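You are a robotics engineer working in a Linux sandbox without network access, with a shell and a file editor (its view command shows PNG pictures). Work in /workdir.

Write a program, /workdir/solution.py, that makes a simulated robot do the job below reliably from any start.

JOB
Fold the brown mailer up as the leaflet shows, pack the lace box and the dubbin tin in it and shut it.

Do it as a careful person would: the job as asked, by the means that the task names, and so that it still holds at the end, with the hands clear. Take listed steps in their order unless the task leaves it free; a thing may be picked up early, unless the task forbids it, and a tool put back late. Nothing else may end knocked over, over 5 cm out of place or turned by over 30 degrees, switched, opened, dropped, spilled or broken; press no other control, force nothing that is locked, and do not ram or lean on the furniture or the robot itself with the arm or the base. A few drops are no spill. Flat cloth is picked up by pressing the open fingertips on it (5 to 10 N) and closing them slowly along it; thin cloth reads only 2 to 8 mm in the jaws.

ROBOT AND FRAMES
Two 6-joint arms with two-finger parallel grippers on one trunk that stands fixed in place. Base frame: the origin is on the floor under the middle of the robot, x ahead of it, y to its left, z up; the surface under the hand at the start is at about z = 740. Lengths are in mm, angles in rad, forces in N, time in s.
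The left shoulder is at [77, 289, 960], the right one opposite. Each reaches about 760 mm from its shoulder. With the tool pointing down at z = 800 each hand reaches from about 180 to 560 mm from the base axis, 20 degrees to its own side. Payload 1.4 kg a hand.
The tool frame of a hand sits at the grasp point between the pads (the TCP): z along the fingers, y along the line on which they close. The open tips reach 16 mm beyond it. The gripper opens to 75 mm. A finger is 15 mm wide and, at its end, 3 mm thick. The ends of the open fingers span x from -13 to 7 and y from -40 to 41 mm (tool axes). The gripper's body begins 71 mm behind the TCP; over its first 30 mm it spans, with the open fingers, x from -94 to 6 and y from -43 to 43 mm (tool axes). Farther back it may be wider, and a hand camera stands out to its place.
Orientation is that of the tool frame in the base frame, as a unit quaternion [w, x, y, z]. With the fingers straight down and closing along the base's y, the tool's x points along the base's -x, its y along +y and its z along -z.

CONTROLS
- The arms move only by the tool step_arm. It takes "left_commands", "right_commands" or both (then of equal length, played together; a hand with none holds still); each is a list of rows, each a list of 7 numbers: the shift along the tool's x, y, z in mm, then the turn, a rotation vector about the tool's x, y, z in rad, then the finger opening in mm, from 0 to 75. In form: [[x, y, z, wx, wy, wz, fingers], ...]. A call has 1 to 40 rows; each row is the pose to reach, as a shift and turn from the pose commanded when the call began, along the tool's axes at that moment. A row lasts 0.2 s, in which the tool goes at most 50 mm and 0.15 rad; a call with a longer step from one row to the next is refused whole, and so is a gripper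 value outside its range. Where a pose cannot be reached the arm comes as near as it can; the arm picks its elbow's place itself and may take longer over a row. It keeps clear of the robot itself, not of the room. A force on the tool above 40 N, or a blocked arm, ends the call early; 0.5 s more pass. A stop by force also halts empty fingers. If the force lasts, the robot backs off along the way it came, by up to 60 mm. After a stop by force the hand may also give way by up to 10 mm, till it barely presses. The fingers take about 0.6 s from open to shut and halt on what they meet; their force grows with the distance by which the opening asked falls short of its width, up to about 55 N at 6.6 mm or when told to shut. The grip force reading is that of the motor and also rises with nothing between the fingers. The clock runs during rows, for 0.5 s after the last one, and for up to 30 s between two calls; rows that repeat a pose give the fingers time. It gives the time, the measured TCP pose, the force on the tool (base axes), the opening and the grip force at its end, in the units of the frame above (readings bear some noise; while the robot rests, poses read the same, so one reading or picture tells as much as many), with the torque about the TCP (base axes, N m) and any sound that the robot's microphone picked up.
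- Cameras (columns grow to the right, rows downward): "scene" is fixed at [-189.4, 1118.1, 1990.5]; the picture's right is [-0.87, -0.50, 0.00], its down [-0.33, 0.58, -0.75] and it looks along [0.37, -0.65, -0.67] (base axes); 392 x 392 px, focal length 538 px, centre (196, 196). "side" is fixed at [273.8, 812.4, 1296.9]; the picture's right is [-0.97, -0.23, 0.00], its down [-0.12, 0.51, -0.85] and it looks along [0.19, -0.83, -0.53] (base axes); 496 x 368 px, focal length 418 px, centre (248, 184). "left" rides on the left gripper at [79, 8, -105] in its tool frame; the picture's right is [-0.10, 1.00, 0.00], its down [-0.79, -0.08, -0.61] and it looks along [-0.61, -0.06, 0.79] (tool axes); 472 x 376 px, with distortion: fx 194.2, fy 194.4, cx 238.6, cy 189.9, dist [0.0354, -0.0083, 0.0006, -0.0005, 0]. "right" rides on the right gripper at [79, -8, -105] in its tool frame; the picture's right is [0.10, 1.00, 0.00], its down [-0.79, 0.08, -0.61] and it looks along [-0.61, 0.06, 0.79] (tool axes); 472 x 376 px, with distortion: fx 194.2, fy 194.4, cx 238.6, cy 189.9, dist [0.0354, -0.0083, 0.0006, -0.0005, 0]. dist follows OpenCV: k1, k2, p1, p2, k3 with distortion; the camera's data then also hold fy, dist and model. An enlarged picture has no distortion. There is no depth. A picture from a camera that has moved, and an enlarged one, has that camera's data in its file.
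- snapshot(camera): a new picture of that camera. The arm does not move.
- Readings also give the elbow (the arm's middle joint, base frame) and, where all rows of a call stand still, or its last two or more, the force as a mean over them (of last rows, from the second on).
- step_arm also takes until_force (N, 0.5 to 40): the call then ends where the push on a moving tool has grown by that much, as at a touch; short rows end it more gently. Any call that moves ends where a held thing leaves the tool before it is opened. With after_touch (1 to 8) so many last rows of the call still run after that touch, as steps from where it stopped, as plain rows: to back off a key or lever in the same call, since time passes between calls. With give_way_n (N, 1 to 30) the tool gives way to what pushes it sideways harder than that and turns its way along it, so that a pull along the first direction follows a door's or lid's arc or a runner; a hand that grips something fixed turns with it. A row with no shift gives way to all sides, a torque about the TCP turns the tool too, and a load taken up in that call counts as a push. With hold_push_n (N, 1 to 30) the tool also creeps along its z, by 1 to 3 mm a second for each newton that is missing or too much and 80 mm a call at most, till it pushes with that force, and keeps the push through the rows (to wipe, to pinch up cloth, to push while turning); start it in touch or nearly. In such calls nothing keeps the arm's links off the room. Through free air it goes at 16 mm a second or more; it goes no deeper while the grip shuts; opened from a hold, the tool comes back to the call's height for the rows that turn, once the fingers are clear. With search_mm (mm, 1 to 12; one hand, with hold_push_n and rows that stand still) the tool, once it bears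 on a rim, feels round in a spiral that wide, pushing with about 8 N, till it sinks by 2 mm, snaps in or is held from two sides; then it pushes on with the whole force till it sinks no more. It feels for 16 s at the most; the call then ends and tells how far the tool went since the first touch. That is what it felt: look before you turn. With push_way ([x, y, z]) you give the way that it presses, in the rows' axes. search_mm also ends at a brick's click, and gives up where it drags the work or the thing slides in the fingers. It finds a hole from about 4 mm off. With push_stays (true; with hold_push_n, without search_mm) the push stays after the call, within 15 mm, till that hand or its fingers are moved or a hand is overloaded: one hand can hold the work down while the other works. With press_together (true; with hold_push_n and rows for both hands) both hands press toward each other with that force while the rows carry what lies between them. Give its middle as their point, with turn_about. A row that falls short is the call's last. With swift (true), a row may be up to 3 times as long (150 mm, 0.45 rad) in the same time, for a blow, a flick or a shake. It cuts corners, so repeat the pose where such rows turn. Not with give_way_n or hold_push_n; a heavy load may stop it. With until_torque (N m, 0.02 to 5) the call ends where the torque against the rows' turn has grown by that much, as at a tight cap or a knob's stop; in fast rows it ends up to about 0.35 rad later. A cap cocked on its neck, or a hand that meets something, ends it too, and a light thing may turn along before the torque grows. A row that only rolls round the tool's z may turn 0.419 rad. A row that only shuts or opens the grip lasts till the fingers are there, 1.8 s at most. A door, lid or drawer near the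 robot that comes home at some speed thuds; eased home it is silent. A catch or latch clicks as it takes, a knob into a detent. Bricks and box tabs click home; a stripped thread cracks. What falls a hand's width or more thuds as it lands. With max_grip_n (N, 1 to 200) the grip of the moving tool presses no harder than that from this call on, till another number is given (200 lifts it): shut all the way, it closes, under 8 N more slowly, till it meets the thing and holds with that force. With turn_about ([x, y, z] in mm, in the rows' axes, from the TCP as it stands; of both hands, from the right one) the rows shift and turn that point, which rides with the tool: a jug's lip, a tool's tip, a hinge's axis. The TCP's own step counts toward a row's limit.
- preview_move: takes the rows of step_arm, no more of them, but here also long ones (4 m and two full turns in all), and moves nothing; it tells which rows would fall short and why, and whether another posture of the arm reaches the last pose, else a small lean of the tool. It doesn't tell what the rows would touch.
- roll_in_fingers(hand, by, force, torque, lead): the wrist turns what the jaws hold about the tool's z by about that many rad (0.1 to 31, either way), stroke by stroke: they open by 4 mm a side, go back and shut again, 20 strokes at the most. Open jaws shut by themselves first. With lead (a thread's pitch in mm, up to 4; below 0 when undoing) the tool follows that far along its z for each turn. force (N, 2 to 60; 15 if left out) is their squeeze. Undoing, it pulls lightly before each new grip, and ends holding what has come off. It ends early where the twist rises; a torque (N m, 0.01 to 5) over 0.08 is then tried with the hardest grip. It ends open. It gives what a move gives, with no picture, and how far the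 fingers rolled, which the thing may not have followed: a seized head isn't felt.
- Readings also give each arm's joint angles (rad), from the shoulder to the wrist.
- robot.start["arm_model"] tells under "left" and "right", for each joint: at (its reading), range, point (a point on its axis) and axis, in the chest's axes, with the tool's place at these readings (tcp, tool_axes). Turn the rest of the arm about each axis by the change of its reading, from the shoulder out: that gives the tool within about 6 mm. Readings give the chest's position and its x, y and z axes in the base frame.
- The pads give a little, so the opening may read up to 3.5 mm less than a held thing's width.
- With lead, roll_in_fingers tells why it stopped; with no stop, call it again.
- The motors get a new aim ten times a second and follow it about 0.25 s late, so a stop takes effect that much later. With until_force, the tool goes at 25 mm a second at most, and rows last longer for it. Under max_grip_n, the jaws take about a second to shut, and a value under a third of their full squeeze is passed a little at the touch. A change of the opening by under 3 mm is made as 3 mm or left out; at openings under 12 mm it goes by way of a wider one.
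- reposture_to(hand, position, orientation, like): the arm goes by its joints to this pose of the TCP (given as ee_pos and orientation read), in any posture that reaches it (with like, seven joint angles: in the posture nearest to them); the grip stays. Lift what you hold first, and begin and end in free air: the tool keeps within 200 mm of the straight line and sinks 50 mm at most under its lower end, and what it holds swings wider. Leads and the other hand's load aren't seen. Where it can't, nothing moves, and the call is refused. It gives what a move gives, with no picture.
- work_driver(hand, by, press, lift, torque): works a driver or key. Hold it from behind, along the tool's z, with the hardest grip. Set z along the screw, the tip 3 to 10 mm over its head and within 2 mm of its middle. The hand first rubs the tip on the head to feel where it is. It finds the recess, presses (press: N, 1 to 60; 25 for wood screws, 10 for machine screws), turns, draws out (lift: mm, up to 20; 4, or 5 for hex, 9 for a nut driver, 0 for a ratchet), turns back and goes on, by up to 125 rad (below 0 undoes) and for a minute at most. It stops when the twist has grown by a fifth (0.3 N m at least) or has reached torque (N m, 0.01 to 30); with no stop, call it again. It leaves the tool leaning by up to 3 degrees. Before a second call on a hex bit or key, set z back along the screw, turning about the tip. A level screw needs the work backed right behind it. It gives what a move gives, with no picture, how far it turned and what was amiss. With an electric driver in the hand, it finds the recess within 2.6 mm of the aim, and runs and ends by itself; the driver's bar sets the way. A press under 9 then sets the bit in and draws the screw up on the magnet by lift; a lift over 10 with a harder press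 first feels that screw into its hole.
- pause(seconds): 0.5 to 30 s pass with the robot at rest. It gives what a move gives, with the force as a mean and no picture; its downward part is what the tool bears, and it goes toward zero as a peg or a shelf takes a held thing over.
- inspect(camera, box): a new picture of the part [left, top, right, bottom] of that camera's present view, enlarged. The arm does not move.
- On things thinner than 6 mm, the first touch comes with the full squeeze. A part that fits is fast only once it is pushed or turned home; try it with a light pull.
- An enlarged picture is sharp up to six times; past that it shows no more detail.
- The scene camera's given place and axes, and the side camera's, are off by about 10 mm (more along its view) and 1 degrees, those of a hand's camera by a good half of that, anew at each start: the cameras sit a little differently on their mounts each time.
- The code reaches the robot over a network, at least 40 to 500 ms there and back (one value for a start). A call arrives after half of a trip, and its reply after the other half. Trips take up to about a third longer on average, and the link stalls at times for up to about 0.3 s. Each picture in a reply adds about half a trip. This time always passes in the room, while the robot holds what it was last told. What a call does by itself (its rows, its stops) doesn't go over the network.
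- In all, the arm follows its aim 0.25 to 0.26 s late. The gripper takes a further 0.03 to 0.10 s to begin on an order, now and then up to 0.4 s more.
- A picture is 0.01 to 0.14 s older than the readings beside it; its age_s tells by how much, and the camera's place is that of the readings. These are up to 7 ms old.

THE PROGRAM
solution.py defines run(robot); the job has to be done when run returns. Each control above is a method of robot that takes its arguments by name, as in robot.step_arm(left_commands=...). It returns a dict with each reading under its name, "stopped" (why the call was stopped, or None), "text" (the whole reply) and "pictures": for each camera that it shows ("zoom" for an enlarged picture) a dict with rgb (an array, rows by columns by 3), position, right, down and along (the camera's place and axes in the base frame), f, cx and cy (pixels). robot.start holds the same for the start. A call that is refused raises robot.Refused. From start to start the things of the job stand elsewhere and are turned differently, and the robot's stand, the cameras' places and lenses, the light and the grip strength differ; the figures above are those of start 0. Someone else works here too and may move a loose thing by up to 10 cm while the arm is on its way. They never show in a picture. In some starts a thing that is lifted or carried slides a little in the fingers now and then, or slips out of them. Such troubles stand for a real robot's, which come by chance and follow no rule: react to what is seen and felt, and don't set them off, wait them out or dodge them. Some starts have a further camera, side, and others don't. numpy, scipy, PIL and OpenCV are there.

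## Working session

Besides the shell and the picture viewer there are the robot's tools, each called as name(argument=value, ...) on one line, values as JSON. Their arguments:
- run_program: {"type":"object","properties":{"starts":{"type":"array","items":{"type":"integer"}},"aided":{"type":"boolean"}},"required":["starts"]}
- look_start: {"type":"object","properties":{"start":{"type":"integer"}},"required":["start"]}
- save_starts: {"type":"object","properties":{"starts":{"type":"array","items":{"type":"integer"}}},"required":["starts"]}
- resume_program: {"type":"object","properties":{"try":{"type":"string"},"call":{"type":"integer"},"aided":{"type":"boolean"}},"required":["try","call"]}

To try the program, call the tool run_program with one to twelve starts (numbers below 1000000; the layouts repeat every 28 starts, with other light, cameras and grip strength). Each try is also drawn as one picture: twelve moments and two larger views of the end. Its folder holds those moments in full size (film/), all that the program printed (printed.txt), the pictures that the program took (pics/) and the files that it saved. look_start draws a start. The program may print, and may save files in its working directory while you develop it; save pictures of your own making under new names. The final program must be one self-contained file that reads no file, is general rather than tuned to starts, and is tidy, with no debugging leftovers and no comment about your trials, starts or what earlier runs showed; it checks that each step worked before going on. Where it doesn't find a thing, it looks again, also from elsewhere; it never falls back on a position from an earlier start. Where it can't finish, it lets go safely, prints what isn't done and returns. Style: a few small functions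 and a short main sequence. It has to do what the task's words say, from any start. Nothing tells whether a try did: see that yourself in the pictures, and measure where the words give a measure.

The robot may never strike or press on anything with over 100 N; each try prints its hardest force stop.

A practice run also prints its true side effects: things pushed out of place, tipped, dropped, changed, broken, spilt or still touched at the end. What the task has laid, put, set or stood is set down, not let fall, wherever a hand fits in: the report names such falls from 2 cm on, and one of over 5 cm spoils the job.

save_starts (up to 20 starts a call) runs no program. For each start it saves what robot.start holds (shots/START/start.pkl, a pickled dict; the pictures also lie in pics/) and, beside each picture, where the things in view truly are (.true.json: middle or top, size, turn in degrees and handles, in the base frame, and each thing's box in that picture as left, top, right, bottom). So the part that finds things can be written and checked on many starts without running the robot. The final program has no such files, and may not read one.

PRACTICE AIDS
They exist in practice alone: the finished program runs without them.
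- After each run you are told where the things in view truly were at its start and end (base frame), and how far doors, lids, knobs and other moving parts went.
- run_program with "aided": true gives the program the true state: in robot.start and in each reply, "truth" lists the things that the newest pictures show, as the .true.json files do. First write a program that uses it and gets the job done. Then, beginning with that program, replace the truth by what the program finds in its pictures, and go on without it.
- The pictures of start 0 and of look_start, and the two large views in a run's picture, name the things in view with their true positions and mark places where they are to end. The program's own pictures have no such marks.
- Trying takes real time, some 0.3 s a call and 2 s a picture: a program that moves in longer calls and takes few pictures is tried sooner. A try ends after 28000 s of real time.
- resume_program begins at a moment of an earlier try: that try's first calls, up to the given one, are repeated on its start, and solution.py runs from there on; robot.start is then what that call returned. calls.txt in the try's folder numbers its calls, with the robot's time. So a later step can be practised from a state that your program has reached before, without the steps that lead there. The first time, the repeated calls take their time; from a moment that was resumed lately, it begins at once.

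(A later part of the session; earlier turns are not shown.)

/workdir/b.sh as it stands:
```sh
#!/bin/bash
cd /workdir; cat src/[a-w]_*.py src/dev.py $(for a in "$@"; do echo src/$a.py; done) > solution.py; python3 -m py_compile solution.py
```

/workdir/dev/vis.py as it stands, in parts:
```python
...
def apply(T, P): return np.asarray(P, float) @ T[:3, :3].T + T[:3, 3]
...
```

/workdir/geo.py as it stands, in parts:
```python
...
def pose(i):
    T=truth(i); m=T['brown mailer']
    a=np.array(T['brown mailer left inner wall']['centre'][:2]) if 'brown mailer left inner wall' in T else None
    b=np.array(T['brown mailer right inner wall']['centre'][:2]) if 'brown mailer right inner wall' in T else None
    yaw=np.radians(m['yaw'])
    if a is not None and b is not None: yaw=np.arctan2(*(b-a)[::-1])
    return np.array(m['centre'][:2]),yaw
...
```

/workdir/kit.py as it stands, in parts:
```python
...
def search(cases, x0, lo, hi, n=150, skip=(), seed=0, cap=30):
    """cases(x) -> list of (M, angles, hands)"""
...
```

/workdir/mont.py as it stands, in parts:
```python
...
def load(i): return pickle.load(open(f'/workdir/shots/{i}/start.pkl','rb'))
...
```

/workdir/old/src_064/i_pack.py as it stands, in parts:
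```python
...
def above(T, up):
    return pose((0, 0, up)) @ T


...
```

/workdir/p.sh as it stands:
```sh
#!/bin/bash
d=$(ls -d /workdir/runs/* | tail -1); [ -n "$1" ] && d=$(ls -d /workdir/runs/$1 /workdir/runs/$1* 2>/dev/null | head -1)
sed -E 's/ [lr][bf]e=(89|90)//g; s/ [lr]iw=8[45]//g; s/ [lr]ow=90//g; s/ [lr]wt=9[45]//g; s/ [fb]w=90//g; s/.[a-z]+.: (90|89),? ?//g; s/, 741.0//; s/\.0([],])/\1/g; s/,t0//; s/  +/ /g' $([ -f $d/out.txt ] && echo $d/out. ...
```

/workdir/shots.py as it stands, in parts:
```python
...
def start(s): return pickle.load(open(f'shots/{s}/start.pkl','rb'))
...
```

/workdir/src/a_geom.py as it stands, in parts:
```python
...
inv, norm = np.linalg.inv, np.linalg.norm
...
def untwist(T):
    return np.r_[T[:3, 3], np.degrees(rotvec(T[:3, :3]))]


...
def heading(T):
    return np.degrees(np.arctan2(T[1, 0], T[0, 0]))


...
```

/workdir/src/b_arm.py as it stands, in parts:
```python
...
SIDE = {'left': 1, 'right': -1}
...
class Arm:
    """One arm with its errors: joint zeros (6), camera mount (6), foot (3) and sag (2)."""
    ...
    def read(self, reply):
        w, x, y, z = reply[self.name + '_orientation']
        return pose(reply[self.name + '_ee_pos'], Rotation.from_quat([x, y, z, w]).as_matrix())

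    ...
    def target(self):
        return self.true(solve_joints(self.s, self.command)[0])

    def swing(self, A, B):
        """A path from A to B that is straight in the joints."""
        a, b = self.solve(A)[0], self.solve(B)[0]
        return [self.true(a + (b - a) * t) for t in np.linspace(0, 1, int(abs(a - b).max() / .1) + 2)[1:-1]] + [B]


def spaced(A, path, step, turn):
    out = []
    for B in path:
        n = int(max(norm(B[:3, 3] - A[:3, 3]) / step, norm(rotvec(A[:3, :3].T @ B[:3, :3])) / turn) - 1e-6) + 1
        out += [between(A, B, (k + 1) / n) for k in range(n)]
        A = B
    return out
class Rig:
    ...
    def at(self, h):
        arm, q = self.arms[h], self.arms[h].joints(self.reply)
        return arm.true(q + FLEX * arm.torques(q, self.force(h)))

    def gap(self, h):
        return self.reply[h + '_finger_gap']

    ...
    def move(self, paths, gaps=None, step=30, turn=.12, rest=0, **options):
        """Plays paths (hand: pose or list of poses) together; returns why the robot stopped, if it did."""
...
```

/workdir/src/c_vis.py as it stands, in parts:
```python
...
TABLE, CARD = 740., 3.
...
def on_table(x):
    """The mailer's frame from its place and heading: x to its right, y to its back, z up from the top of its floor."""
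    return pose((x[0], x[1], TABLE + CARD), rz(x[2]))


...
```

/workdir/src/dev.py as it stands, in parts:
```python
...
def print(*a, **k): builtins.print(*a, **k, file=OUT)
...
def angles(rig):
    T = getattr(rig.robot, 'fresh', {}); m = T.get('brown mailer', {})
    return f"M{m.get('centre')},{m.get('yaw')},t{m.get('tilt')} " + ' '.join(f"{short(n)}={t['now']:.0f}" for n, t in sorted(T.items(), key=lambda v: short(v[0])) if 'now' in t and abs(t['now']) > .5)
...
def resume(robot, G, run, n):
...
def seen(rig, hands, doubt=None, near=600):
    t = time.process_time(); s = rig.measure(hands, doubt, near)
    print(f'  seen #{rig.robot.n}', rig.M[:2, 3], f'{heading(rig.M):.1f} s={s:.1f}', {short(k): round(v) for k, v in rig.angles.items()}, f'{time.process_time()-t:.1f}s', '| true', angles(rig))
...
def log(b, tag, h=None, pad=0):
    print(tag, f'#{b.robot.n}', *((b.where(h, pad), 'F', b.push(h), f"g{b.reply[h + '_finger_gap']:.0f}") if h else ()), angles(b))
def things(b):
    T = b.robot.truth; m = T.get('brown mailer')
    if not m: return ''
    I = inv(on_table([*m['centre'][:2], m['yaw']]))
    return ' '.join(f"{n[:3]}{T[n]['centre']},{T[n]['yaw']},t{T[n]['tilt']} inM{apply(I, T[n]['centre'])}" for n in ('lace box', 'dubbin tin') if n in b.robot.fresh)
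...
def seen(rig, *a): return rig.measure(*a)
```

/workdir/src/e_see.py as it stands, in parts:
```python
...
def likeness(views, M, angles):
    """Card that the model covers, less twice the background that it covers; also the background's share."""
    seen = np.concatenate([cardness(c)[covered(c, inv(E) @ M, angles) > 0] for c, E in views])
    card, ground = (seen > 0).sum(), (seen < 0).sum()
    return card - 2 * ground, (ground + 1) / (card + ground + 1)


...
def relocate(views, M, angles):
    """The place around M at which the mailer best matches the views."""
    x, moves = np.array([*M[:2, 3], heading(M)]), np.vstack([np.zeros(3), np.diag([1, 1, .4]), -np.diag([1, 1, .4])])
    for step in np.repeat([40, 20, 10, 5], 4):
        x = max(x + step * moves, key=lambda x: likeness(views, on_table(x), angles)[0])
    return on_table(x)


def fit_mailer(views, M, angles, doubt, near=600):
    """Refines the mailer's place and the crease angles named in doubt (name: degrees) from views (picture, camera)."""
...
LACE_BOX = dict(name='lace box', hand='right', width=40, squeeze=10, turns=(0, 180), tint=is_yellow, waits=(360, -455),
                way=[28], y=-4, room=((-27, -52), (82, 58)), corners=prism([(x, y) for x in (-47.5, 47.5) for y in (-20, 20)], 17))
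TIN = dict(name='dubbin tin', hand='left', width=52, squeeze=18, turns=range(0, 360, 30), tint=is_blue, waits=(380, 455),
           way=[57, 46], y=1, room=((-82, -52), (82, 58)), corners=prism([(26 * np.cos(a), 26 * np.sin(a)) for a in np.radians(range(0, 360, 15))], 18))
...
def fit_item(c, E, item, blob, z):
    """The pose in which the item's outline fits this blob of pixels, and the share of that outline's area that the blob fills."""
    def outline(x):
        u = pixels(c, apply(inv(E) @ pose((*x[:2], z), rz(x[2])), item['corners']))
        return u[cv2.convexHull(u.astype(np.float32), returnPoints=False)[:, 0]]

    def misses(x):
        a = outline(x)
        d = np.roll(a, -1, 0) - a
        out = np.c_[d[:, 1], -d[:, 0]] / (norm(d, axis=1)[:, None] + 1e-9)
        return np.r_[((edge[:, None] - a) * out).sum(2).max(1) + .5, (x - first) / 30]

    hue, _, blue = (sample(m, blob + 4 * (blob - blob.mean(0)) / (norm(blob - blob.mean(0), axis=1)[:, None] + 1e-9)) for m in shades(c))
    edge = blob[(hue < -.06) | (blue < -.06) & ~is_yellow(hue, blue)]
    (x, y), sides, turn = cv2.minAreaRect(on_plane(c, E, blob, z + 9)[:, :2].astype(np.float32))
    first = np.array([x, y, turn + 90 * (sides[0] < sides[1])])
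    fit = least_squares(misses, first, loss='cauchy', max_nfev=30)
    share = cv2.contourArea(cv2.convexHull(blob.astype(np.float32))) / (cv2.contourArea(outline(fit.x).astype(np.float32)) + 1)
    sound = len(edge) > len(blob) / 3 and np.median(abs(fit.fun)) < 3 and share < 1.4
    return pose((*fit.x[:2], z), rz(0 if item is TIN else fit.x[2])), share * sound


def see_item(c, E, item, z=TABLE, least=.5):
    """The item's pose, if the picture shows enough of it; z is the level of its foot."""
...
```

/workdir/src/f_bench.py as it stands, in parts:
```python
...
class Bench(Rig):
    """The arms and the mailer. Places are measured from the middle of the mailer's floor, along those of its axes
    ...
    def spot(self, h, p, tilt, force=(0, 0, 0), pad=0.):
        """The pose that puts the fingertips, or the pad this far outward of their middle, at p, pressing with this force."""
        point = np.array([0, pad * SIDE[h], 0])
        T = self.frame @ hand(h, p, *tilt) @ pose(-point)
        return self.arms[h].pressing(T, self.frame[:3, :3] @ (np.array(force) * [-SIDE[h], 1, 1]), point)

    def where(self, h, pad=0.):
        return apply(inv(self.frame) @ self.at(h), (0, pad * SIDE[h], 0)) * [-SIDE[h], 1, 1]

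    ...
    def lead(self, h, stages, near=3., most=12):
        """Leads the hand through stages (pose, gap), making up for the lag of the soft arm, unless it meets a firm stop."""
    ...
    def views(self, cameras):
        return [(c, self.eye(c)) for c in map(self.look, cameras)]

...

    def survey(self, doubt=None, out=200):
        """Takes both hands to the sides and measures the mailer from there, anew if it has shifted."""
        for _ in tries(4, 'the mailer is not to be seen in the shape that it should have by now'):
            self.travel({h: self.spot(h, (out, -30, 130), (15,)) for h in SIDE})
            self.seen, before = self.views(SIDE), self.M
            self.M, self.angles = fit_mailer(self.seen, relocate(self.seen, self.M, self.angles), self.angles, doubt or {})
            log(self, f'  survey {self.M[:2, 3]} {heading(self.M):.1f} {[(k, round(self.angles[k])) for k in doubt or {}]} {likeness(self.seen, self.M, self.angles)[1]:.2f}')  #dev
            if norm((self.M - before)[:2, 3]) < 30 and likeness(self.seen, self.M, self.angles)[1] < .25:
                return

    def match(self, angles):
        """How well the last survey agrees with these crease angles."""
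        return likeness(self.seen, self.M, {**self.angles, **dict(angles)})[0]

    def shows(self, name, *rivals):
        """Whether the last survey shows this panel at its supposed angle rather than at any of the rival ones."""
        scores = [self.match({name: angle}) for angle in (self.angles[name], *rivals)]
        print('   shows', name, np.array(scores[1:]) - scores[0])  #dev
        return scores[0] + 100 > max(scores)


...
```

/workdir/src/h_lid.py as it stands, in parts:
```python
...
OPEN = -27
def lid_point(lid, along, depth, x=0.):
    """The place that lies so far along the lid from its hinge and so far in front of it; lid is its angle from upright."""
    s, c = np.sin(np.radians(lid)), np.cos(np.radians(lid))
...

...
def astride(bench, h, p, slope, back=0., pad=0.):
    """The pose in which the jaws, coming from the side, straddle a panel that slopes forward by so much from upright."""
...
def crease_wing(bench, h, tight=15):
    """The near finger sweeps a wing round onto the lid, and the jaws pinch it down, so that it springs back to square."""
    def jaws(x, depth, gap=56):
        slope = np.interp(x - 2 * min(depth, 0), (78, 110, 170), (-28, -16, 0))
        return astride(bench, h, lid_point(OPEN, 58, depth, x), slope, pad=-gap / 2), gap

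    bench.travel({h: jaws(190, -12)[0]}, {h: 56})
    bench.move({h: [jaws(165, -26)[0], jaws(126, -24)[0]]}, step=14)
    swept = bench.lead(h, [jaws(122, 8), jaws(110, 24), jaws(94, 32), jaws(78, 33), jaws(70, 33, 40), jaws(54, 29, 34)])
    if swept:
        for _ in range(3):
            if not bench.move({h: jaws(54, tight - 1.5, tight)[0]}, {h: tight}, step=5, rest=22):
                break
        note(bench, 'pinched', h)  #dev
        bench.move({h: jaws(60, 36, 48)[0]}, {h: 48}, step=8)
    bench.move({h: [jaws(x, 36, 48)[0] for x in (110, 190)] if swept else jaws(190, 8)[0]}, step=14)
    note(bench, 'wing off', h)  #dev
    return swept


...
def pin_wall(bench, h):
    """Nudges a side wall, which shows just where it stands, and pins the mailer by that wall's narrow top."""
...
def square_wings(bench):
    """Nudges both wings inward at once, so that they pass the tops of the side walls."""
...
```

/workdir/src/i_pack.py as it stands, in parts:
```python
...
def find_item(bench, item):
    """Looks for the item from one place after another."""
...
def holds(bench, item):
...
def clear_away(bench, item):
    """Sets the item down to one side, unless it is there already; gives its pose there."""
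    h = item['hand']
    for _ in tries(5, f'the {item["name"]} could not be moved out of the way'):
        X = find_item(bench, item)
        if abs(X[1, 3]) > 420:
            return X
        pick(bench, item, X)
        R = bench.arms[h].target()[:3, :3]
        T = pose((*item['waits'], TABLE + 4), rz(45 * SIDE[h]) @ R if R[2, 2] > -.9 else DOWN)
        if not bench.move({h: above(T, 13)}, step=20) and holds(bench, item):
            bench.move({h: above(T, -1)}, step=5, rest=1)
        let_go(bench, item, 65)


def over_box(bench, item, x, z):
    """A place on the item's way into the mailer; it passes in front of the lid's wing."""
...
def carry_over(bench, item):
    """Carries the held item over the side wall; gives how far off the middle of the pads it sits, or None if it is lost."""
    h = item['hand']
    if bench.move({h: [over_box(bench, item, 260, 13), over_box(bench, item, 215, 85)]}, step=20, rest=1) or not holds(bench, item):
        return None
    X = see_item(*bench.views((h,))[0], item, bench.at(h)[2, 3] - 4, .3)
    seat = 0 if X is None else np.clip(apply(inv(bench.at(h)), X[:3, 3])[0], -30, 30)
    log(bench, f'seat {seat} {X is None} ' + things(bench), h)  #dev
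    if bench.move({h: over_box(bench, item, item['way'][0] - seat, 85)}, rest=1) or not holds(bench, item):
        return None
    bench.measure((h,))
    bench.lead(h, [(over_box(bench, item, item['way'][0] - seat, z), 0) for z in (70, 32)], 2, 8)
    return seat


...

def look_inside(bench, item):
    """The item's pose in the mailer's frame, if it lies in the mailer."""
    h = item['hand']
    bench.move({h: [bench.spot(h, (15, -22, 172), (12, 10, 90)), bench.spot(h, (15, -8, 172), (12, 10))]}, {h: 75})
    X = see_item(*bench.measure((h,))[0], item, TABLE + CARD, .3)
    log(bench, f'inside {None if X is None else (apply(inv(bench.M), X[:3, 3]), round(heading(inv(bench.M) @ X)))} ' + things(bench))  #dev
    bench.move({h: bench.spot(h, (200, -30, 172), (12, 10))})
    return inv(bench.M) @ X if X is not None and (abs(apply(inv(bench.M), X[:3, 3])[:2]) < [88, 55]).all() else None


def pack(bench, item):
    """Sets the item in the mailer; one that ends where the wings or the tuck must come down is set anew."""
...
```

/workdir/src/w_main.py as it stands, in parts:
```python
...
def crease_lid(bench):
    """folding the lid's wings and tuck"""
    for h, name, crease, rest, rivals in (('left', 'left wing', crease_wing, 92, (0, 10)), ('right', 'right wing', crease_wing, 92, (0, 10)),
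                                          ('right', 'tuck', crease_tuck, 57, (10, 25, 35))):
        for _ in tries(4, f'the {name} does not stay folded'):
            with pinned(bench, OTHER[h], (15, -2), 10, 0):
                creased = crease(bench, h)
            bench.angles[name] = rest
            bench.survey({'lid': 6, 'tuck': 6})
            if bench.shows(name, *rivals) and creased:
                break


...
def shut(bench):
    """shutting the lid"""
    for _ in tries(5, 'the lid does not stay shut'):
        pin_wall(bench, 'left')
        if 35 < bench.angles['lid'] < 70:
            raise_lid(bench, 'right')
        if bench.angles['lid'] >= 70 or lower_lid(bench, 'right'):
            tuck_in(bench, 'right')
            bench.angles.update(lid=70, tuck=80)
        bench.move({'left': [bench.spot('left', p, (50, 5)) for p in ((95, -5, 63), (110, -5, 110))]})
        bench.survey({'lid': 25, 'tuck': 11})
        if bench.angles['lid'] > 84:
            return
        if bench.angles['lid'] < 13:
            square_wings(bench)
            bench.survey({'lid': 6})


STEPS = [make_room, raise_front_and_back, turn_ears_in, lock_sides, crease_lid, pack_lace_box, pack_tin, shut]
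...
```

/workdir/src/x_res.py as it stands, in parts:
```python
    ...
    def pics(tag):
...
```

View /workdir/v/w.png

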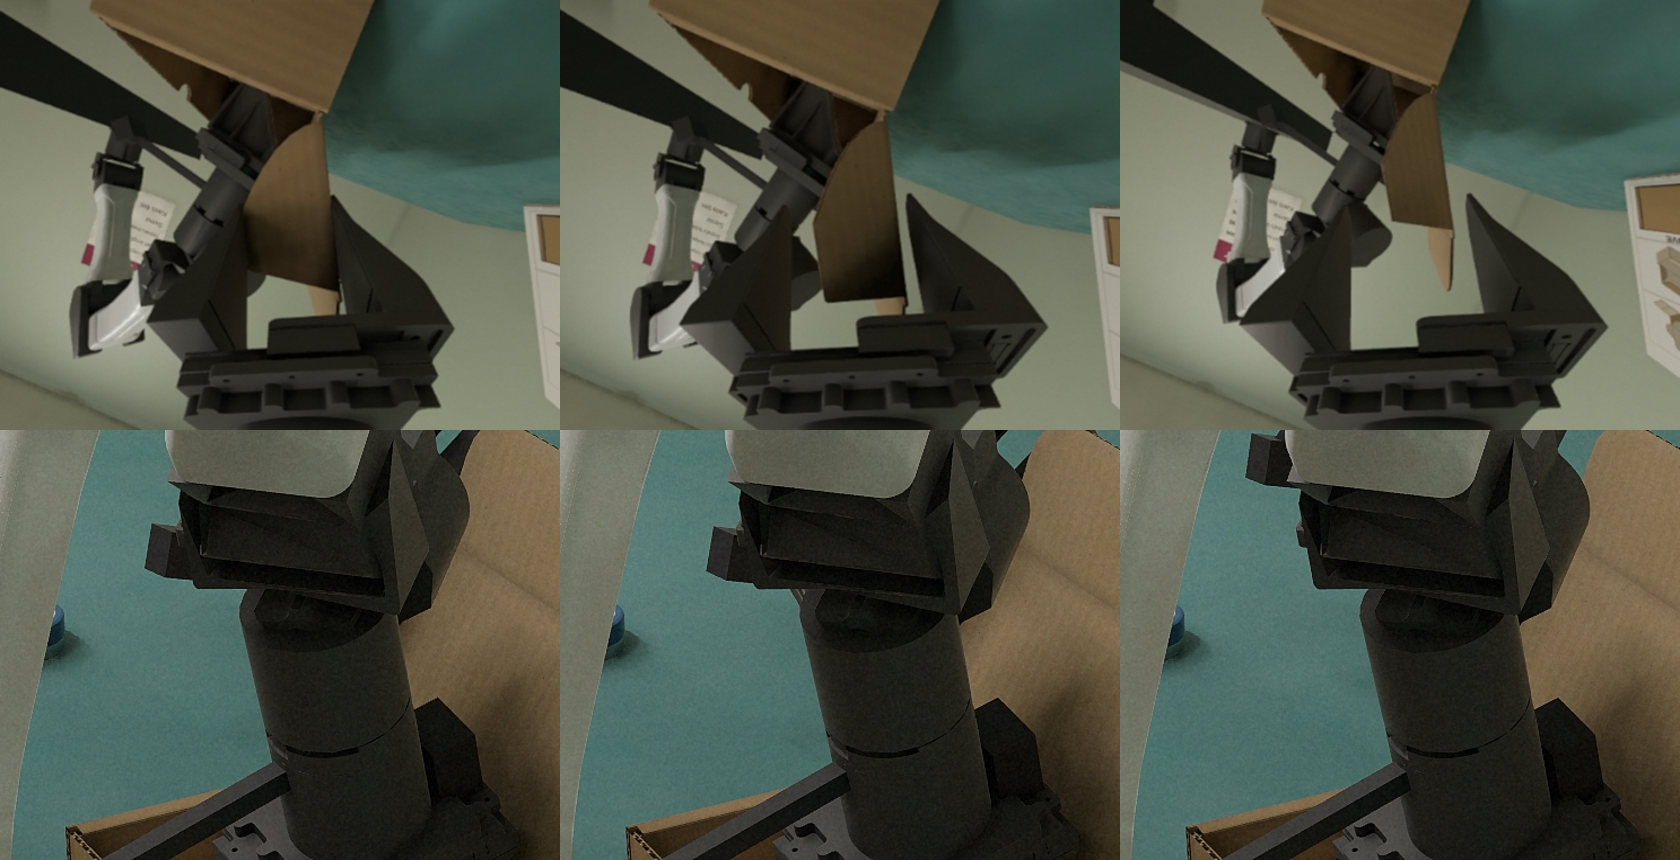

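```bash
cd /workdir; python3 - <<'E'
def sub(f,a,b):
    s=open(f).read(); assert s.count(a)==1,(f,a,s.count(a)); open(f,'w').write(s.replace(a,b))
f='src/h_lid.py'
sub(f,'''so that it springs back to square."""
    def jaws(x, depth, gap=56):''','''so that it springs back to square.
    They narrow on the way, so that the wing cannot slip between them edge on."""
    def jaws(x, depth, gap=56):''')
sub(f,"jaws(94, 32), jaws(78, 33), jaws(70, 33, 40)","jaws(94, 32, 48), jaws(78, 33, 48), jaws(70, 33, 40)")
sub(f,'''        bench.move({h: jaws(60, 36, 48)[0]}, {h: 48}, step=8)
    bench.move(''','''        bench.move({h: jaws(60, 36, 48)[0]}, {h: 48}, step=8)
    else:
        bench.move({h: bench.at(h)}, {h: 75}, rest=3)
    bench.move(''')
f='src/b_arm.py'
sub(f,'''[1:-1]] + [B]

''','''[1:-1]] + [B]

    def glide(self, B):
        """A straight path to B, on which the hand turns the way that its joints allow."""
        path = self.swing(self.target(), B)
        line = np.linspace(self.target()[:3, 3], B[:3, 3], len(path) + 1)[1:]
        return [pose(p, T[:3, :3]) for p, T in zip(line, path)]

''')
f='src/f_bench.py'
sub(f,'''    def survey(self, doubt=None, out=200):''','''    def locate(self, doubt=None):
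        """Measures the mailer with both cameras, also if it has shifted; tells whether it is about where and as it was."""
        self.seen, before = self.views(SIDE), self.M
        self.M, self.angles = fit_mailer(self.seen, relocate(self.seen, self.M, self.angles), self.angles, doubt or {})
        log(self, f'  survey {self.M[:2, 3]} {heading(self.M):.1f} {[(k, round(self.angles[k])) for k in doubt or {}]} {likeness(self.seen, self.M, self.angles)[1]:.2f}')  #dev
        return norm((self.M - before)[:2, 3]) < 30 and likeness(self.seen, self.M, self.angles)[1] < .25

    def survey(self, doubt=None, out=200):''')
s=open(f).read(); a=s.rindex("            self.seen, before = self.views(SIDE), self.M"); b=s.index("    def match(")
open(f,'w').write(s[:a]+"            if self.locate(doubt):\n                return\n\n"+s[b:])
f='src/i_pack.py'
sub(f,"if not bench.move({h: above(T, 13)}, step=20) and","if not bench.move({h: bench.arms[h].glide(above(T, 13))}, step=20) and")
sub(f,'''    if bench.move({h: [over_box(bench, item, 260, 13), over_box(bench, item, 215, 85)]}, step=20, rest=1) or not holds(bench, item):
        return None
    X = see_item(*bench.views((h,))[0], item, bench.at(h)[2, 3] - 4, .3)
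''','''    way = bench.arms[h].glide(over_box(bench, item, 260, 13)) + [over_box(bench, item, 215, 85)]
    if bench.move({h: way}, step=20, rest=1) or not holds(bench, item):
        return None
    bench.locate()
    X = see_item(*bench.seen[h == 'right'], item, bench.at(h)[2, 3] - 4, .3)
''')
E
cat > t15.py <<'E'
exec(open('kit.py').read())
import re
P=pickle.load(open('cache/pics.pkl','rb'))
for d in sorted(glob.glob('runs/087_start*')):
    for l in open(d+'/out.txt'):
        if l.startswith('seat'):
            n=int(re.search(r'#(\d+)',l)[1]); own=[p for p in P if p[0]==d[5:] and p[1]==n][0]
            oth=[p for p in P if p[0]==d[5:] and p[1]<n and p[2]['hand']!=own[2]['hand']][-1]
            V=[({**p[2],'rgb':p[2]['rgb'].astype(np.float32)},p[3]) for p in (own,oth)]; M,ang=own[5:7]
            o=[]
            for off in ((0,0,0),(70,70,10),(-90,20,-15),(10,-100,0)):
                M0=on_table(np.r_[M[:2,3],heading(M)]+off)
                M1=fit_mailer(V,relocate(V,M0,ang),ang,{})[0]; o.append(untwist(inv(M)@M1)[[0,1,5]])
            print(d[-3:],own[2]['hand'],*o,round(likeness(V,M1,ang)[1],2))
E
python3 t15.py
```

```text
170 right [-0.5  0.9 -0.3] [-0.5  0.9 -0.3] [-0.5  0.9 -0.3] [-0.5  0.9 -0.3] 0.01
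170 left [2.3 0.8 0.3] [2.3 0.8 0.3] [2.3 0.7 0.3] [2.3 0.8 0.3] 0.02
171 right [-0.7  2.3 -1.5] [-0.7  2.3 -1.5] [-0.7  2.3 -1.5] [-0.7  2.3 -1.5] 0.03
171 left [ 3.5 -0.4  0. ] [ 3.2 -0.5 -0.1] [ 3.4 -0.4  0. ] [ 3.5 -0.4  0. ] 0.02
172 right [-0.6  0.3 -0.2] [-0.6  0.3 -0.2] [-0.6  0.3 -0.2] [-0.6  0.3 -0.2] 0.01
172 left [1.5 1.6 0.8] [ 4.2 14.5 11. ] [1.4 1.6 0.8] [1.5 1.6 0.8] 0.06
173 right [-0.5  0.1 -0.2] [-0.5  0.1 -0.2] [-0.5  0.1 -0.2] [-0.5  0.1 -0.2] 0.02
173 left [ 2.6 -0.1  0. ] [ 2.6 -0.1  0.1] [ 2.6 -0.1  0. ] [ 2.6 -0.1  0.1] 0.04
174 right [-0.6  0.7 -0.4] [-0.6  0.7 -0.4] [-0.6  0.7 -0.4] [-0.6  0.7 -0.4] 0.02
174 left [2.8 1.1 0.8] [2.8 1.2 0.8] [2.8 1.2 0.8] [2.8 1.1 0.8] 0.05
201 right [-0.9  0.4 -0.2] [-0.9  0.4 -0.2] [ 0.9 11.4 -8. ] [-0.9  0.4 -0.2] 0.01
201 left [0.7 1.2 0.6] [0.7 1.2 0.6] [0.7 1.2 0.6] [0.7 1.2 0.6] 0.03
212 right [-1.2  0.5 -0.2] [-1.2  0.5 -0.2] [-1.2  0.5 -0.2] [-1.2  0.5 -0.2] 0.01
212 left [1.  0.5 0.3] [1.  0.5 0.3] [1.  0.5 0.3] [1.  0.5 0.3] 0.02
221 right [-0.4  0.6 -0.2] [-0.4  0.6 -0.2] [-0.4  0.6 -0.2] [-0.4  0.6 -0.2] 0.01
221 left [2.5 0.  0.2] [2.5 0.  0.2] [2.4 0.  0.2] [2.5 0.  0.2] 0.05
```

```bash
cd /workdir; python3 - <<'E'
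def sub(f,a,b):
    s=open(f).read(); assert s.count(a)==1,(f,a,s.count(a)); open(f,'w').write(s.replace(a,b))
f='src/h_lid.py'
sub(f,'''    swept = bench.lead(h, [jaws(122, 8), jaws(110, 24), jaws(94, 32, 48), jaws(78, 33, 48), jaws(70, 33, 40), jaws(54, 29, 34)])
''','''    sweep = [jaws(122, 8), jaws(110, 24), jaws(94, 32, 48), jaws(78, 33, 48), jaws(70, 33, 40), jaws(54, 29, 34)]
    swept = bench.lead(h, sweep) and bench.gap(h) < 42
''')
f='src/i_pack.py'
sub(f,"    bench.locate()\n","    if not bench.locate():\n        bench.locate()\n")
sub(f,'''def look_inside(bench, item):
    """The item's pose in the mailer's frame, if it lies in the mailer."""
''','''def within(bench, X):
    """This pose of an item in the mailer's frame, if it lies in the mailer."""
    return inv(bench.M) @ X if X is not None and (abs(apply(inv(bench.M), X[:3, 3])[:2]) < [88, 55]).all() else None


def look_inside(bench, item):
    """Looks for the item from above the mailer."""
''')
sub(f,"item, TABLE + CARD, .3)","item, TABLE + CARD, .12)")
sub(f,'''    return inv(bench.M) @ X if X is not None and (abs(apply(inv(bench.M), X[:3, 3])[:2]) < [88, 55]).all() else None


def pack''','''    return within(bench, find_item(bench, item) if X is None else X)


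def pack''')
f='src/e_see.py'
sub(f,"share * sound","share if sound else min(share, 1) / 4")
sub(f,'''and the share of that outline's area that the blob fills."""''','''and how well: the share of that outline's
    area that the blob fills, much lessened if the two differ in shape."""''')
f='src/w_main.py'
sub(f,'''        pin_wall(bench, 'left')
''','''        if bench.angles['lid'] < 13:
            square_wings(bench)
            bench.survey({'lid': 6})
        pin_wall(bench, 'left')
''')
sub(f,'''            return
        if bench.angles['lid'] < 13:
            square_wings(bench)
            bench.survey({'lid': 6})
''','''            return
''')
E
cat > t16.py <<'E'
exec(open('kit.py').read())
import re
P=pickle.load(open('cache/pics.pkl','rb'))
for d in sorted(glob.glob('runs/087_start*')):
    ls=open(d+'/out.txt').read().split('\n')
    for a,l in zip(ls,ls[1:]):
        if 'shows' in l and 'wing' in l and d[-3:]!='207':
            name=' '.join(l.split()[1:3]); n=int(re.search(r'#(\d+)',a)[1]); ps=[p for p in P if p[0]==d[5:] and p[1] in (n-1,n)]
            V=[({**p[2],'rgb':p[2]['rgb'].astype(np.float32)},p[3]) for p in ps]; M,ang=fit_mailer(V,ps[0][5],ps[0][6],{'lid':6,'tuck':6})
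            s=np.array([likeness(V,M,{**ang,name:x})[0] for x in (92,0,10,45,55,65,75,85,100)]); print(d[-3:],name,s[1:]-s[0])
bad=[]
for item in (LACE_BOX,TIN):
  for name,n,c,E,T,M,ang in P:
    if n<430 or name[-3:]=='207': continue
    c=dict(c); c['rgb']=c['rgb'].astype(np.float32); t=T[item['name']]
    X=see_item(c,E,item,TABLE if not t else t['centre'][2]-8.5,.12)
    if X is not None and (not t or norm(X[:2,3]-t['centre'][:2])>70): bad.append((item['name'],name,n,X[:2,3].round().tolist(),t and t['centre']))
print(*bad,sep='\n')
E
python3 t16.py
```

```text
170 left wing [-1744 -1074  -348  -432  -475  -411  -206    56]
170 right wing [-2460 -1771  -359  -425  -409  -359  -171    52]
171 left wing [-1539  -988  -309  -445  -457  -401  -197   -56]
171 right wing [-1320  -858  -192  -301  -339  -313  -159   -82]
172 left wing [-970 -472 -299 -455 -495 -446 -226   61]
172 right wing [-3964 -3150  -194  -287  -333  -299  -173   -24]
173 left wing [-1120  -646  -514  -731  -739  -608  -338    -7]
173 right wing [-2321 -1640  -157  -216  -217  -199   -88  -129]
174 left wing [-701 -300 -428 -608 -662 -553 -266   -8]
174 right wing [-3224 -2498  -114  -166  -168  -154   -68   -43]
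175 left wing [-3056 -2302  -211  -341  -357  -321  -153   -38]
175 right wing [-1157  -644  -260  -406  -430  -388  -213   -56]
201 left wing [-2035 -1456  -286  -463  -497  -445  -225  -134]
201 right wing [-3358 -2631  -172  -271  -311  -275  -133    29]
212 left wing [-1760 -1209  -449  -584  -617  -528  -284    25]
212 right wing [-2238 -1664  -268  -393  -414  -347  -167   -58]
221 left wing [-1473  -934  -480  -653  -631  -533  -239   136]
221 right wing [-3513 -2790  -233  -156  -174  -148   -84   -67]
('lace box', '087_start172', 544, [420.0, -88.0], [375.0, -22.0, 751.0])
```

```bash
cd /workdir; sed -i "s/crease_wing, 92, (0, 10))/crease_wing, 92, (0, 10, 55))/g" src/w_main.py; grep -n "crease_wing, 92" src/w_main.py; ./p.sh 087_start175 | grep "=="; cat > src/x_res.py <<'E'
def probe(b):
    h = 'left'
    def jaws(x, depth, gap=56):
        slope = np.interp(x - 2 * min(depth, 0), (78, 110, 170), (-28, -16, 0))
        return astride(b, h, lid_point(OPEN, 58, depth, x), slope, pad=-gap / 2), gap
    b.move({h: b.at(h)}, {h: 75}, rest=3)
    b.move({h: jaws(190, 8)[0]}, step=14)
    x, y, _ = b.where('right')
    b.move({'right': [b.spot('right', p, (10, 15)) for p in ((x, y, 3), (x, -15, 40), (x, -30, 135), (x, -50, 170), (200, -40, 170))]})
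    b.angles['left wing'] = 92; b.survey({'lid': 6, 'tuck': 6}); b.shows('left wing', 0, 10, 45, 55, 65)
    rest(4)(b)
def rest(k):
    def go(b):
        for step in STEPS[k:]:
            print('==', step.__name__, b.robot.n); step(b)
    return go
CASES = [('087_start207', 465, probe), ('087_start207', 441, rest(4)), ('087_start201', 596, rest(7)), ('087_start175', 512, rest(5))]
def main(robot, G):
    best = []
    for run, n, fn in CASES:
        d = pickle.load(open(f'/workdir/runs/{run}/log.pkl', 'rb'))
        r = [e['r'] for e in d['log'] if e['n'] <= n and 'left_ee_pos' in e['r']][-1]
        best.append((abs(r['time'] - robot.start.get('time', 0)), run, n, fn)); del d
    _, run, n, fn = min(best, key=lambda v: v[0])
    b, M = resume(robot, G, run, n); print('case', run, n, [round(v[0]) for v in best])
    fn(b); print('END', things(b))
E
./b.sh x_res; grep -E "^(441|465) " runs/087_start207/calls.txt; grep -E "^596 " runs/087_start201/calls.txt;  grep -E "^51[0-4] " runs/087_start175/calls.txt
```

```text
76:    for h, name, crease, rest, rivals in (('left', 'left wing', crease_wing, 92, (0, 10, 55)), ('right', 'right wing', crease_wing, 92, (0, 10, 55)),
== make_room 0 0 cpu 1
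== raise_front_and_back 108 198 cpu 12
== turn_ears_in 236 404 cpu 15
== lock_sides 289 531 cpu 17
== crease_lid 432 744 cpu 20
== pack_lace_box 510 879 cpu 23
441 837.1 s snapshot
465 870.7 s step_arm
596 1041.5 s snapshot
510 879.4 s snapshot
511 881.4 s step_arm
512 881.5 s snapshot
513 884.7 s step_arm
514 884.8 s snapshot
```

```bash
cd /workdir; sed -i "s/'087_start175', 512/'087_start175', 510/" src/x_res.py; ./b.sh x_res
```

```text
(no output)
```

resume_program(try="087_start207", call=465, aided=true)

```text
start 207: the program ran to its end; ended at 1237 s after 207 calls; force stops 0; side effects: none; picture: runs/089_start207/film.png
truly, at the start (base frame, mm): brown mailer middle [480.0, 35.0, 741.0], turned -123.0 degrees; lace box middle [475.0, -301.0, 748.0], turned -83.0 degrees; brown mailer inside top [484.0, 32.0, 743.0], turned -123.0 degrees; dubbin tin middle [478.0, 407.0, 749.0], turned 147.0 degrees; brown mailer right inner wall middle [372.0, -133.0, 741.0], turned to 0.0 degrees (shut 90.0, open 0.0); brown mailer right wall top middle [391.0, -104.0, 741.0], turned to 0.0 degrees (shut 90.0, open 0.0); brown mailer right front ear middle [340.0, -19.0, 741.0], turned to -0.0 degrees (shut 90.0, open 0.0); brown mailer right outer wall middle [410.0, -75.0, 741.0], turned to -0.0 degrees (shut 90.0, open 0.0); brown mailer right back ear middle [489.0, -116.0, 741.0], turned to 0.0 degrees (shut 90.0, open 0.0); brown mailer front wall middle [404.0, 83.0, 741.0], turned to 0.0 degrees (shut 90.0, open 0.0); brown mailer back wall middle [556.0, -15.0, 741.0], turned to -0.0 degrees (shut 90.0, open 0.0); brown mailer right lid wing middle [572.0, -156.0, 741.0], turned to 0.0 degrees (shut 90.0, open 0.0); brown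 mailer lid middle [631.0, -63.0, 741.0], turned to -0.0 degrees (shut 90.0, open 0.0); brown mailer left front ear middle [471.0, 185.0, 741.0], turned to -0.0 degrees (shut 90.0, open 0.0); brown mailer left outer wall middle [551.0, 144.0, 741.0], turned to -0.0 degrees (shut 90.0, open 0.0); brown mailer left back ear middle [621.0, 88.0, 741.0], turned to 0.0 degrees (shut 90.0, open 0.0)
truly, at the end (base frame, mm): brown mailer middle [386.0, -15.0, 741.0], turned -91.0 degrees; lace box middle [389.0, -39.0, 751.0], turned 88.0 degrees; brown mailer left wall top middle [388.0, 80.0, 804.0], turned to 94.2 degrees (shut 90.0, open 0.0); brown mailer right wall top middle [384.0, -111.0, 804.0], turned to 94.3 degrees (shut 90.0, open 0.0); brown mailer left outer wall middle [388.0, 83.0, 773.0], turned to 89.6 degrees (shut 90.0, open 0.0); brown mailer right outer wall middle [384.0, -114.0, 773.0], turned to 89.6 degrees (shut 90.0, open 0.0); brown mailer left inner wall middle [388.0, 76.0, 773.0], turned to 85.2 degrees (shut 90.0, open 0.0); brown mailer left lid wing middle [389.0, 70.0, 779.0], turned to 94.3 degrees (shut 90.0, open 0.0); brown mailer right inner wall middle [384.0, -107.0, 773.0], turned to 85.1 degrees (shut 90.0, open 0.0); brown mailer right lid wing middle [385.0, -101.0, 779.0], turned to 93.4 degrees (shut 90.0, open 0.0); brown mailer lid middle [387.0, -15.0, 802.0], turned to 91.1 degrees (shut 90.0, open 0.0); brown mailer front wall middle [327.0, -14.0, 773.0], turned to 89.2 degrees (shut 90.0, open 0.0); brown mailer tuck flap middle [330.0, -14.0, 772.0], turned to 88.5 degrees (shut 90.0, open 0.0); brown mailer back wall middle [445.0, -17.0, 773.0], turned to 91.2 degrees (shut 90.0, open 0.0)
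truly, parts that move: brown mailer right inner wall turns from 90 (shut) to 0 (open) degrees: 0 at the start, 0 to 85.1 on the way, 85.1 at the end; brown mailer right wall top turns from 90 (shut) to 0 (open) degrees: 0 at the start, 0 to 94.5 on the way, 94.3 at the end; brown mailer right front ear turns from 90 (shut) to 0 (open) degrees: -0 at the start, -0 to 89.5 on the way, 89.5 at the end; brown mailer right outer wall turns from 90 (shut) to 0 (open) degrees: -0 at the start, -0 to 89.6 on the way, 89.6 at the end; brown mailer right back ear turns from 90 (shut) to 0 (open) degrees: 0 at the start, 0 to 89.5 on the way, 89.5 at the end; brown mailer front wall turns from 90 (shut) to 0 (open) degrees: 0 at the start, 0 to 89.6 on the way, 89.2 at the end; brown mailer back wall turns from 90 (shut) to 0 (open) degrees: -0 at the start, -0 to 91.2 on the way, 91.2 at the end; brown mailer right lid wing turns from 90 (shut) to 0 (open) degrees: 0 at the start, 0 to 161.8 on the way, 93.4 at the end
off #668 [-19.9 -60.9 144.7] F [ 0.3 -0.1  0.7] g69 M[386.0, -15.0, 741.0],-91.0,t0 bw=91 fw=89 l=91 liw=85 llw=94 low=90 lwt=94 riw=85 rlw=93 row=90 
  survey [372.8  -5.3] -89.5 [('lid', 105), ('tuck', 74)] 0.05 #672 M[386.0, -15.0, 741.0],-91.0,t0 bw=91 fw=89 l=91 liw=85 llw=94 low=90 lwt=94 riw=8
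END lac[389.0, -39.0, 751.0],88.0,t0 inM[23.9  3.4  8. ] dub[389.0, 36.0, 752.0],28.0,t0 inM[-51.    2.1   9. ]
```

resume_program(try="087_start175", call=510, aided=true)

```text
start 175: the program ran to its end; ended at 1103 s after 142 calls; force stops 1, the hardest at 40 N; side effects: none; picture: runs/090_start175/film.png
truly, at the start (base frame, mm): brown mailer middle [374.0, -22.0, 741.0], turned -121.0 degrees; lace box middle [360.0, -422.0, 748.0], turned -114.0 degrees; brown mailer inside top [377.0, -24.0, 743.0], turned -121.0 degrees; dubbin tin middle [326.0, 346.0, 749.0], turned 160.0 degrees; brown mailer right back ear middle [387.0, -172.0, 741.0], turned to 0.0 degrees (shut 90.0, open 0.0); brown mailer front wall middle [297.0, 25.0, 741.0], turned to 0.0 degrees (shut 90.0, open 0.0); brown mailer right wall top middle [288.0, -163.0, 741.0], turned to 0.0 degrees (shut 90.0, open 0.0); brown mailer left front ear middle [360.0, 128.0, 741.0], turned to -0.0 degrees (shut 90.0, open 0.0); brown mailer right inner wall middle [270.0, -192.0, 741.0], turned to 0.0 degrees (shut 90.0, open 0.0); brown mailer right outer wall middle [306.0, -133.0, 741.0], turned to -0.0 degrees (shut 90.0, open 0.0); brown mailer left outer wall middle [441.0, 89.0, 741.0], turned to -0.0 degrees (shut 90.0, open 0.0); brown mailer right lid wing middle [470.0, -210.0, 741.0], turned to 0.0 degrees (shut 90.0, open 0.0); brown mailer left wall top middle [459.0, 119.0, 741.0], turned to 0.0 degrees (shut 90.0, open 0.0); brown mailer right front ear middle [235.0, -79.0, 741.0], turned to -0.0 degrees (shut 90.0, open 0.0); brown mailer back wall middle [451.0, -69.0, 741.0], turned to -0.0 degrees (shut 90.0, open 0.0); brown mailer left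 inner wall middle [477.0, 148.0, 741.0], turned to 0.0 degrees (shut 90.0, open 0.0)
truly, at the end (base frame, mm): brown mailer middle [370.0, 7.0, 741.0], turned -89.0 degrees; lace box middle [361.0, -27.0, 751.0], turned 91.0 degrees; brown mailer inside top [374.0, 7.0, 743.0], turned -89.0 degrees; dubbin tin middle [372.0, 57.0, 752.0], turned 40.0 degrees; brown mailer left wall top middle [368.0, 102.0, 804.0], turned to 94.1 degrees (shut 90.0, open 0.0); brown mailer right wall top middle [372.0, -88.0, 804.0], turned to 94.4 degrees (shut 90.0, open 0.0); brown mailer left outer wall middle [368.0, 105.0, 773.0], turned to 89.6 degrees (shut 90.0, open 0.0); brown mailer left front ear middle [335.0, 101.0, 772.0], turned to 89.5 degrees (shut 90.0, open 0.0); brown mailer right front ear middle [339.0, -89.0, 772.0], turned to 89.5 degrees (shut 90.0, open 0.0); brown mailer right outer wall middle [372.0, -92.0, 773.0], turned to 89.6 degrees (shut 90.0, open 0.0); brown mailer left lid wing middle [369.0, 93.0, 779.0], turned to 92.7 degrees (shut 90.0, open 0.0); brown mailer left inner wall middle [368.0, 98.0, 773.0], turned to 85.3 degrees (shut 90.0, open 0.0); brown mailer right inner wall middle [372.0, -85.0, 773.0], turned to 84.9 degrees (shut 90.0, open 0.0); brown mailer right lid wing middle [373.0, -79.0, 779.0], turned to 93.2 degrees (shut 90.0, open 0.0); brown mailer left back ear middle [400.0, 103.0, 771.0], turned to 89.5 degrees (shut 90.0, open 0.0); brown mailer right back ear middle [404.0, -88.0, 771.0], turned to 89.5 degrees (shut 90.0, open 0.0)
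truly, parts that move: brown mailer right back ear turns from 90 (shut) to 0 (open) degrees: 0 at the start, -73.3 to 148.8 on the way, 89.5 at the end; brown mailer front wall turns from 90 (shut) to 0 (open) degrees: 0 at the start, 0 to 157.9 on the way, 89.2 at the end; brown mailer right wall top turns from 90 (shut) to 0 (open) degrees: 0 at the start, -1.1 to 98.7 on the way, 94.4 at the end; brown mailer left front ear turns from 90 (shut) to 0 (open) degrees: -0 at the start, -68 to 151.5 on the way, 89.5 at the end; brown mailer right inner wall turns from 90 (shut) to 0 (open) degrees: 0 at the start, -0.1 to 105.7 on the way, 84.9 at the end; brown mailer right outer wall turns from 90 (shut) to 0 (open) degrees: -0 at the start, -0 to 90.4 on the way, 89.6 at the end; brown mailer left outer wall turns from 90 (shut) to 0 (open) degrees: -0 at the start, -0 to 90.4 on the way, 89.6 at the end; brown mailer right lid wing turns from 90 (shut) to 0 (open) degrees: 0 at the start, -0.8 to 161.3 on the way, 93.2 at the end
off #646 [-16.8 -61.3 144. ] F [ 0.1 -0.1  0.6] g70 M[370.0, 7.0, 741.0],-89.0,t0 bw=91 fw=89 l=91 lbe=90 lfe=90 liw=85 llw=93 low=90 lwt=95 rlw=93 rw
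  survey [376.5  -8.3] -90.6 [('lid', 120), ('tuck', 53)] 0.04 #652 M[370.0, 7.0, 741.0],-89.0,t0 lbe=90 lfe=90 liw=85 llw=93 low=90 lwt=94 rbe=90 rfe
END lac[361.0, -27.0, 751.0],91.0,t0 inM[33.8 -9.6  8. ] dub[372.0, 57.0, 752.0],40.0,t0 inM[-50.    2.9   9. ]
```

resume_program(try="087_start201", call=596, aided=true)

```text
start 201: the program ran to its end; ended at 1123 s after 54 calls; force stops 0; side effects: none; picture: runs/091_start201/film.png
truly, at the start (base frame, mm): brown mailer middle [285.0, 86.0, 741.0], turned -88.0 degrees; lace box middle [510.0, -161.0, 748.0], turned -46.0 degrees; brown mailer inside top [289.0, 86.0, 743.0], turned -88.0 degrees; dubbin tin middle [515.0, 395.0, 749.0], turned 150.0 degrees; brown mailer left back ear middle [371.0, 209.0, 741.0], turned to 0.0 degrees (shut 90.0, open 0.0); brown mailer left inner wall middle [279.0, 285.0, 741.0], turned to 0.0 degrees (shut 90.0, open 0.0); brown mailer left wall top middle [280.0, 250.0, 741.0], turned to 0.0 degrees (shut 90.0, open 0.0); brown mailer left outer wall middle [281.0, 216.0, 741.0], turned to -0.0 degrees (shut 90.0, open 0.0); brown mailer left lid wing middle [462.0, 201.0, 741.0], turned to 0.0 degrees (shut 90.0, open 0.0); brown mailer left front ear middle [192.0, 204.0, 741.0], turned to -0.0 degrees (shut 90.0, open 0.0); brown mailer back wall middle [375.0, 88.0, 741.0], turned to -0.0 degrees (shut 90.0, open 0.0); brown mailer lid middle [464.0, 90.0, 741.0], turned to -0.0 degrees (shut 90.0, open 0.0); brown mailer front wall middle [194.0, 83.0, 741.0], turned to 0.0 degrees (shut 90.0, open 0.0); brown mailer tuck flap middle [549.0, 93.0, 741.0], turned to -0.0 degrees (shut 90.0, open 0.0); brown mailer right inner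 wall middle [290.0, -113.0, 741.0], turned to 0.0 degrees (shut 90.0, open 0.0); brown mailer right back ear middle [377.0, -33.0, 741.0], turned to 0.0 degrees (shut 90.0, open 0.0)
truly, at the end (base frame, mm): brown mailer middle [394.0, -8.0, 741.0], turned -88.0 degrees; lace box middle [396.0, -33.0, 751.0], turned 91.0 degrees; brown mailer inside top [398.0, -8.0, 743.0], turned -88.0 degrees; dubbin tin middle [395.0, 41.0, 752.0], turned 61.0 degrees; brown mailer left wall top middle [391.0, 87.0, 804.0], turned to 94.6 degrees (shut 90.0, open 0.0); brown mailer right wall top middle [396.0, -104.0, 804.0], turned to 94.4 degrees (shut 90.0, open 0.0); brown mailer left outer wall middle [391.0, 90.0, 773.0], turned to 89.6 degrees (shut 90.0, open 0.0); brown mailer left front ear middle [358.0, 86.0, 772.0], turned to 89.5 degrees (shut 90.0, open 0.0); brown mailer right front ear middle [363.0, -104.0, 772.0], turned to 89.5 degrees (shut 90.0, open 0.0); brown mailer right outer wall middle [396.0, -107.0, 773.0], turned to 89.6 degrees (shut 90.0, open 0.0); brown mailer left lid wing middle [392.0, 79.0, 779.0], turned to 89.6 degrees (shut 90.0, open 0.0); brown mailer left inner wall middle [391.0, 83.0, 773.0], turned to 84.8 degrees (shut 90.0, open 0.0); brown mailer right inner wall middle [396.0, -100.0, 773.0], turned to 85.0 degrees (shut 90.0, open 0.0); brown mailer right lid wing middle [397.0, -94.0, 779.0], turned to 93.8 degrees (shut 90.0, open 0.0); brown mailer left back ear middle [423.0, 88.0, 771.0], turned to 89.5 degrees (shut 90.0, open 0.0); brown mailer right back ear middle [428.0, -103.0, 771.0], turned to 89.5 degrees (shut 90.0, open 0.0)
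truly, parts that move: brown mailer left back ear turns from 90 (shut) to 0 (open) degrees: 0 at the start, -63.2 to 148.8 on the way, 89.5 at the end; brown mailer left inner wall turns from 90 (shut) to 0 (open) degrees: 0 at the start, -0.5 to 102.6 on the way, 84.8 at the end; brown mailer left wall top turns from 90 (shut) to 0 (open) degrees: 0 at the start, -0.5 to 99 on the way, 94.6 at the end; brown mailer left outer wall turns from 90 (shut) to 0 (open) degrees: -0 at the start, -0 to 90.4 on the way, 89.6 at the end; brown mailer left lid wing turns from 90 (shut) to 0 (open) degrees: 0 at the start, -5 to 159.5 on the way, 89.6 at the end; brown mailer left front ear turns from 90 (shut) to 0 (open) degrees: -0 at the start, -69.2 to 151.3 on the way, 89.5 at the end; brown mailer back wall turns from 90 (shut) to 0 (open) degrees: -0 at the start, -0 to 156.4 on the way, 91.2 at the end; brown mailer lid turns from 90 (shut) to 0 (open) degrees: -0 at the start, -59.2 to 91.1 on the way, 91.1 at the end
off #646 [-16.4 -60.2 144.1] F [ 0.6 -0.1  1. ] g70 M[394.0, -9.0, 741.0],-89.0,t0 bw=91 fw=89 l=91 lbe=90 lfe=90 liw=85 llw=90 low=90 lwt=94 rlw=94 r
  survey [375.2 -10.2] -88.5 [('lid', 101), ('tuck', 77)] 0.04 #650 M[394.0, -8.0, 741.0],-88.0,t0 lbe=90 lfe=90 liw=85 llw=90 low=90 lwt=95 rbe=90 rf
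END lac[396.0, -33.0, 751.0],91.0,t0 inM[25.1  1.1  8. ] dub[395.0, 41.0, 752.0],61.0,t0 inM[-48.9   2.7   9. ]
```

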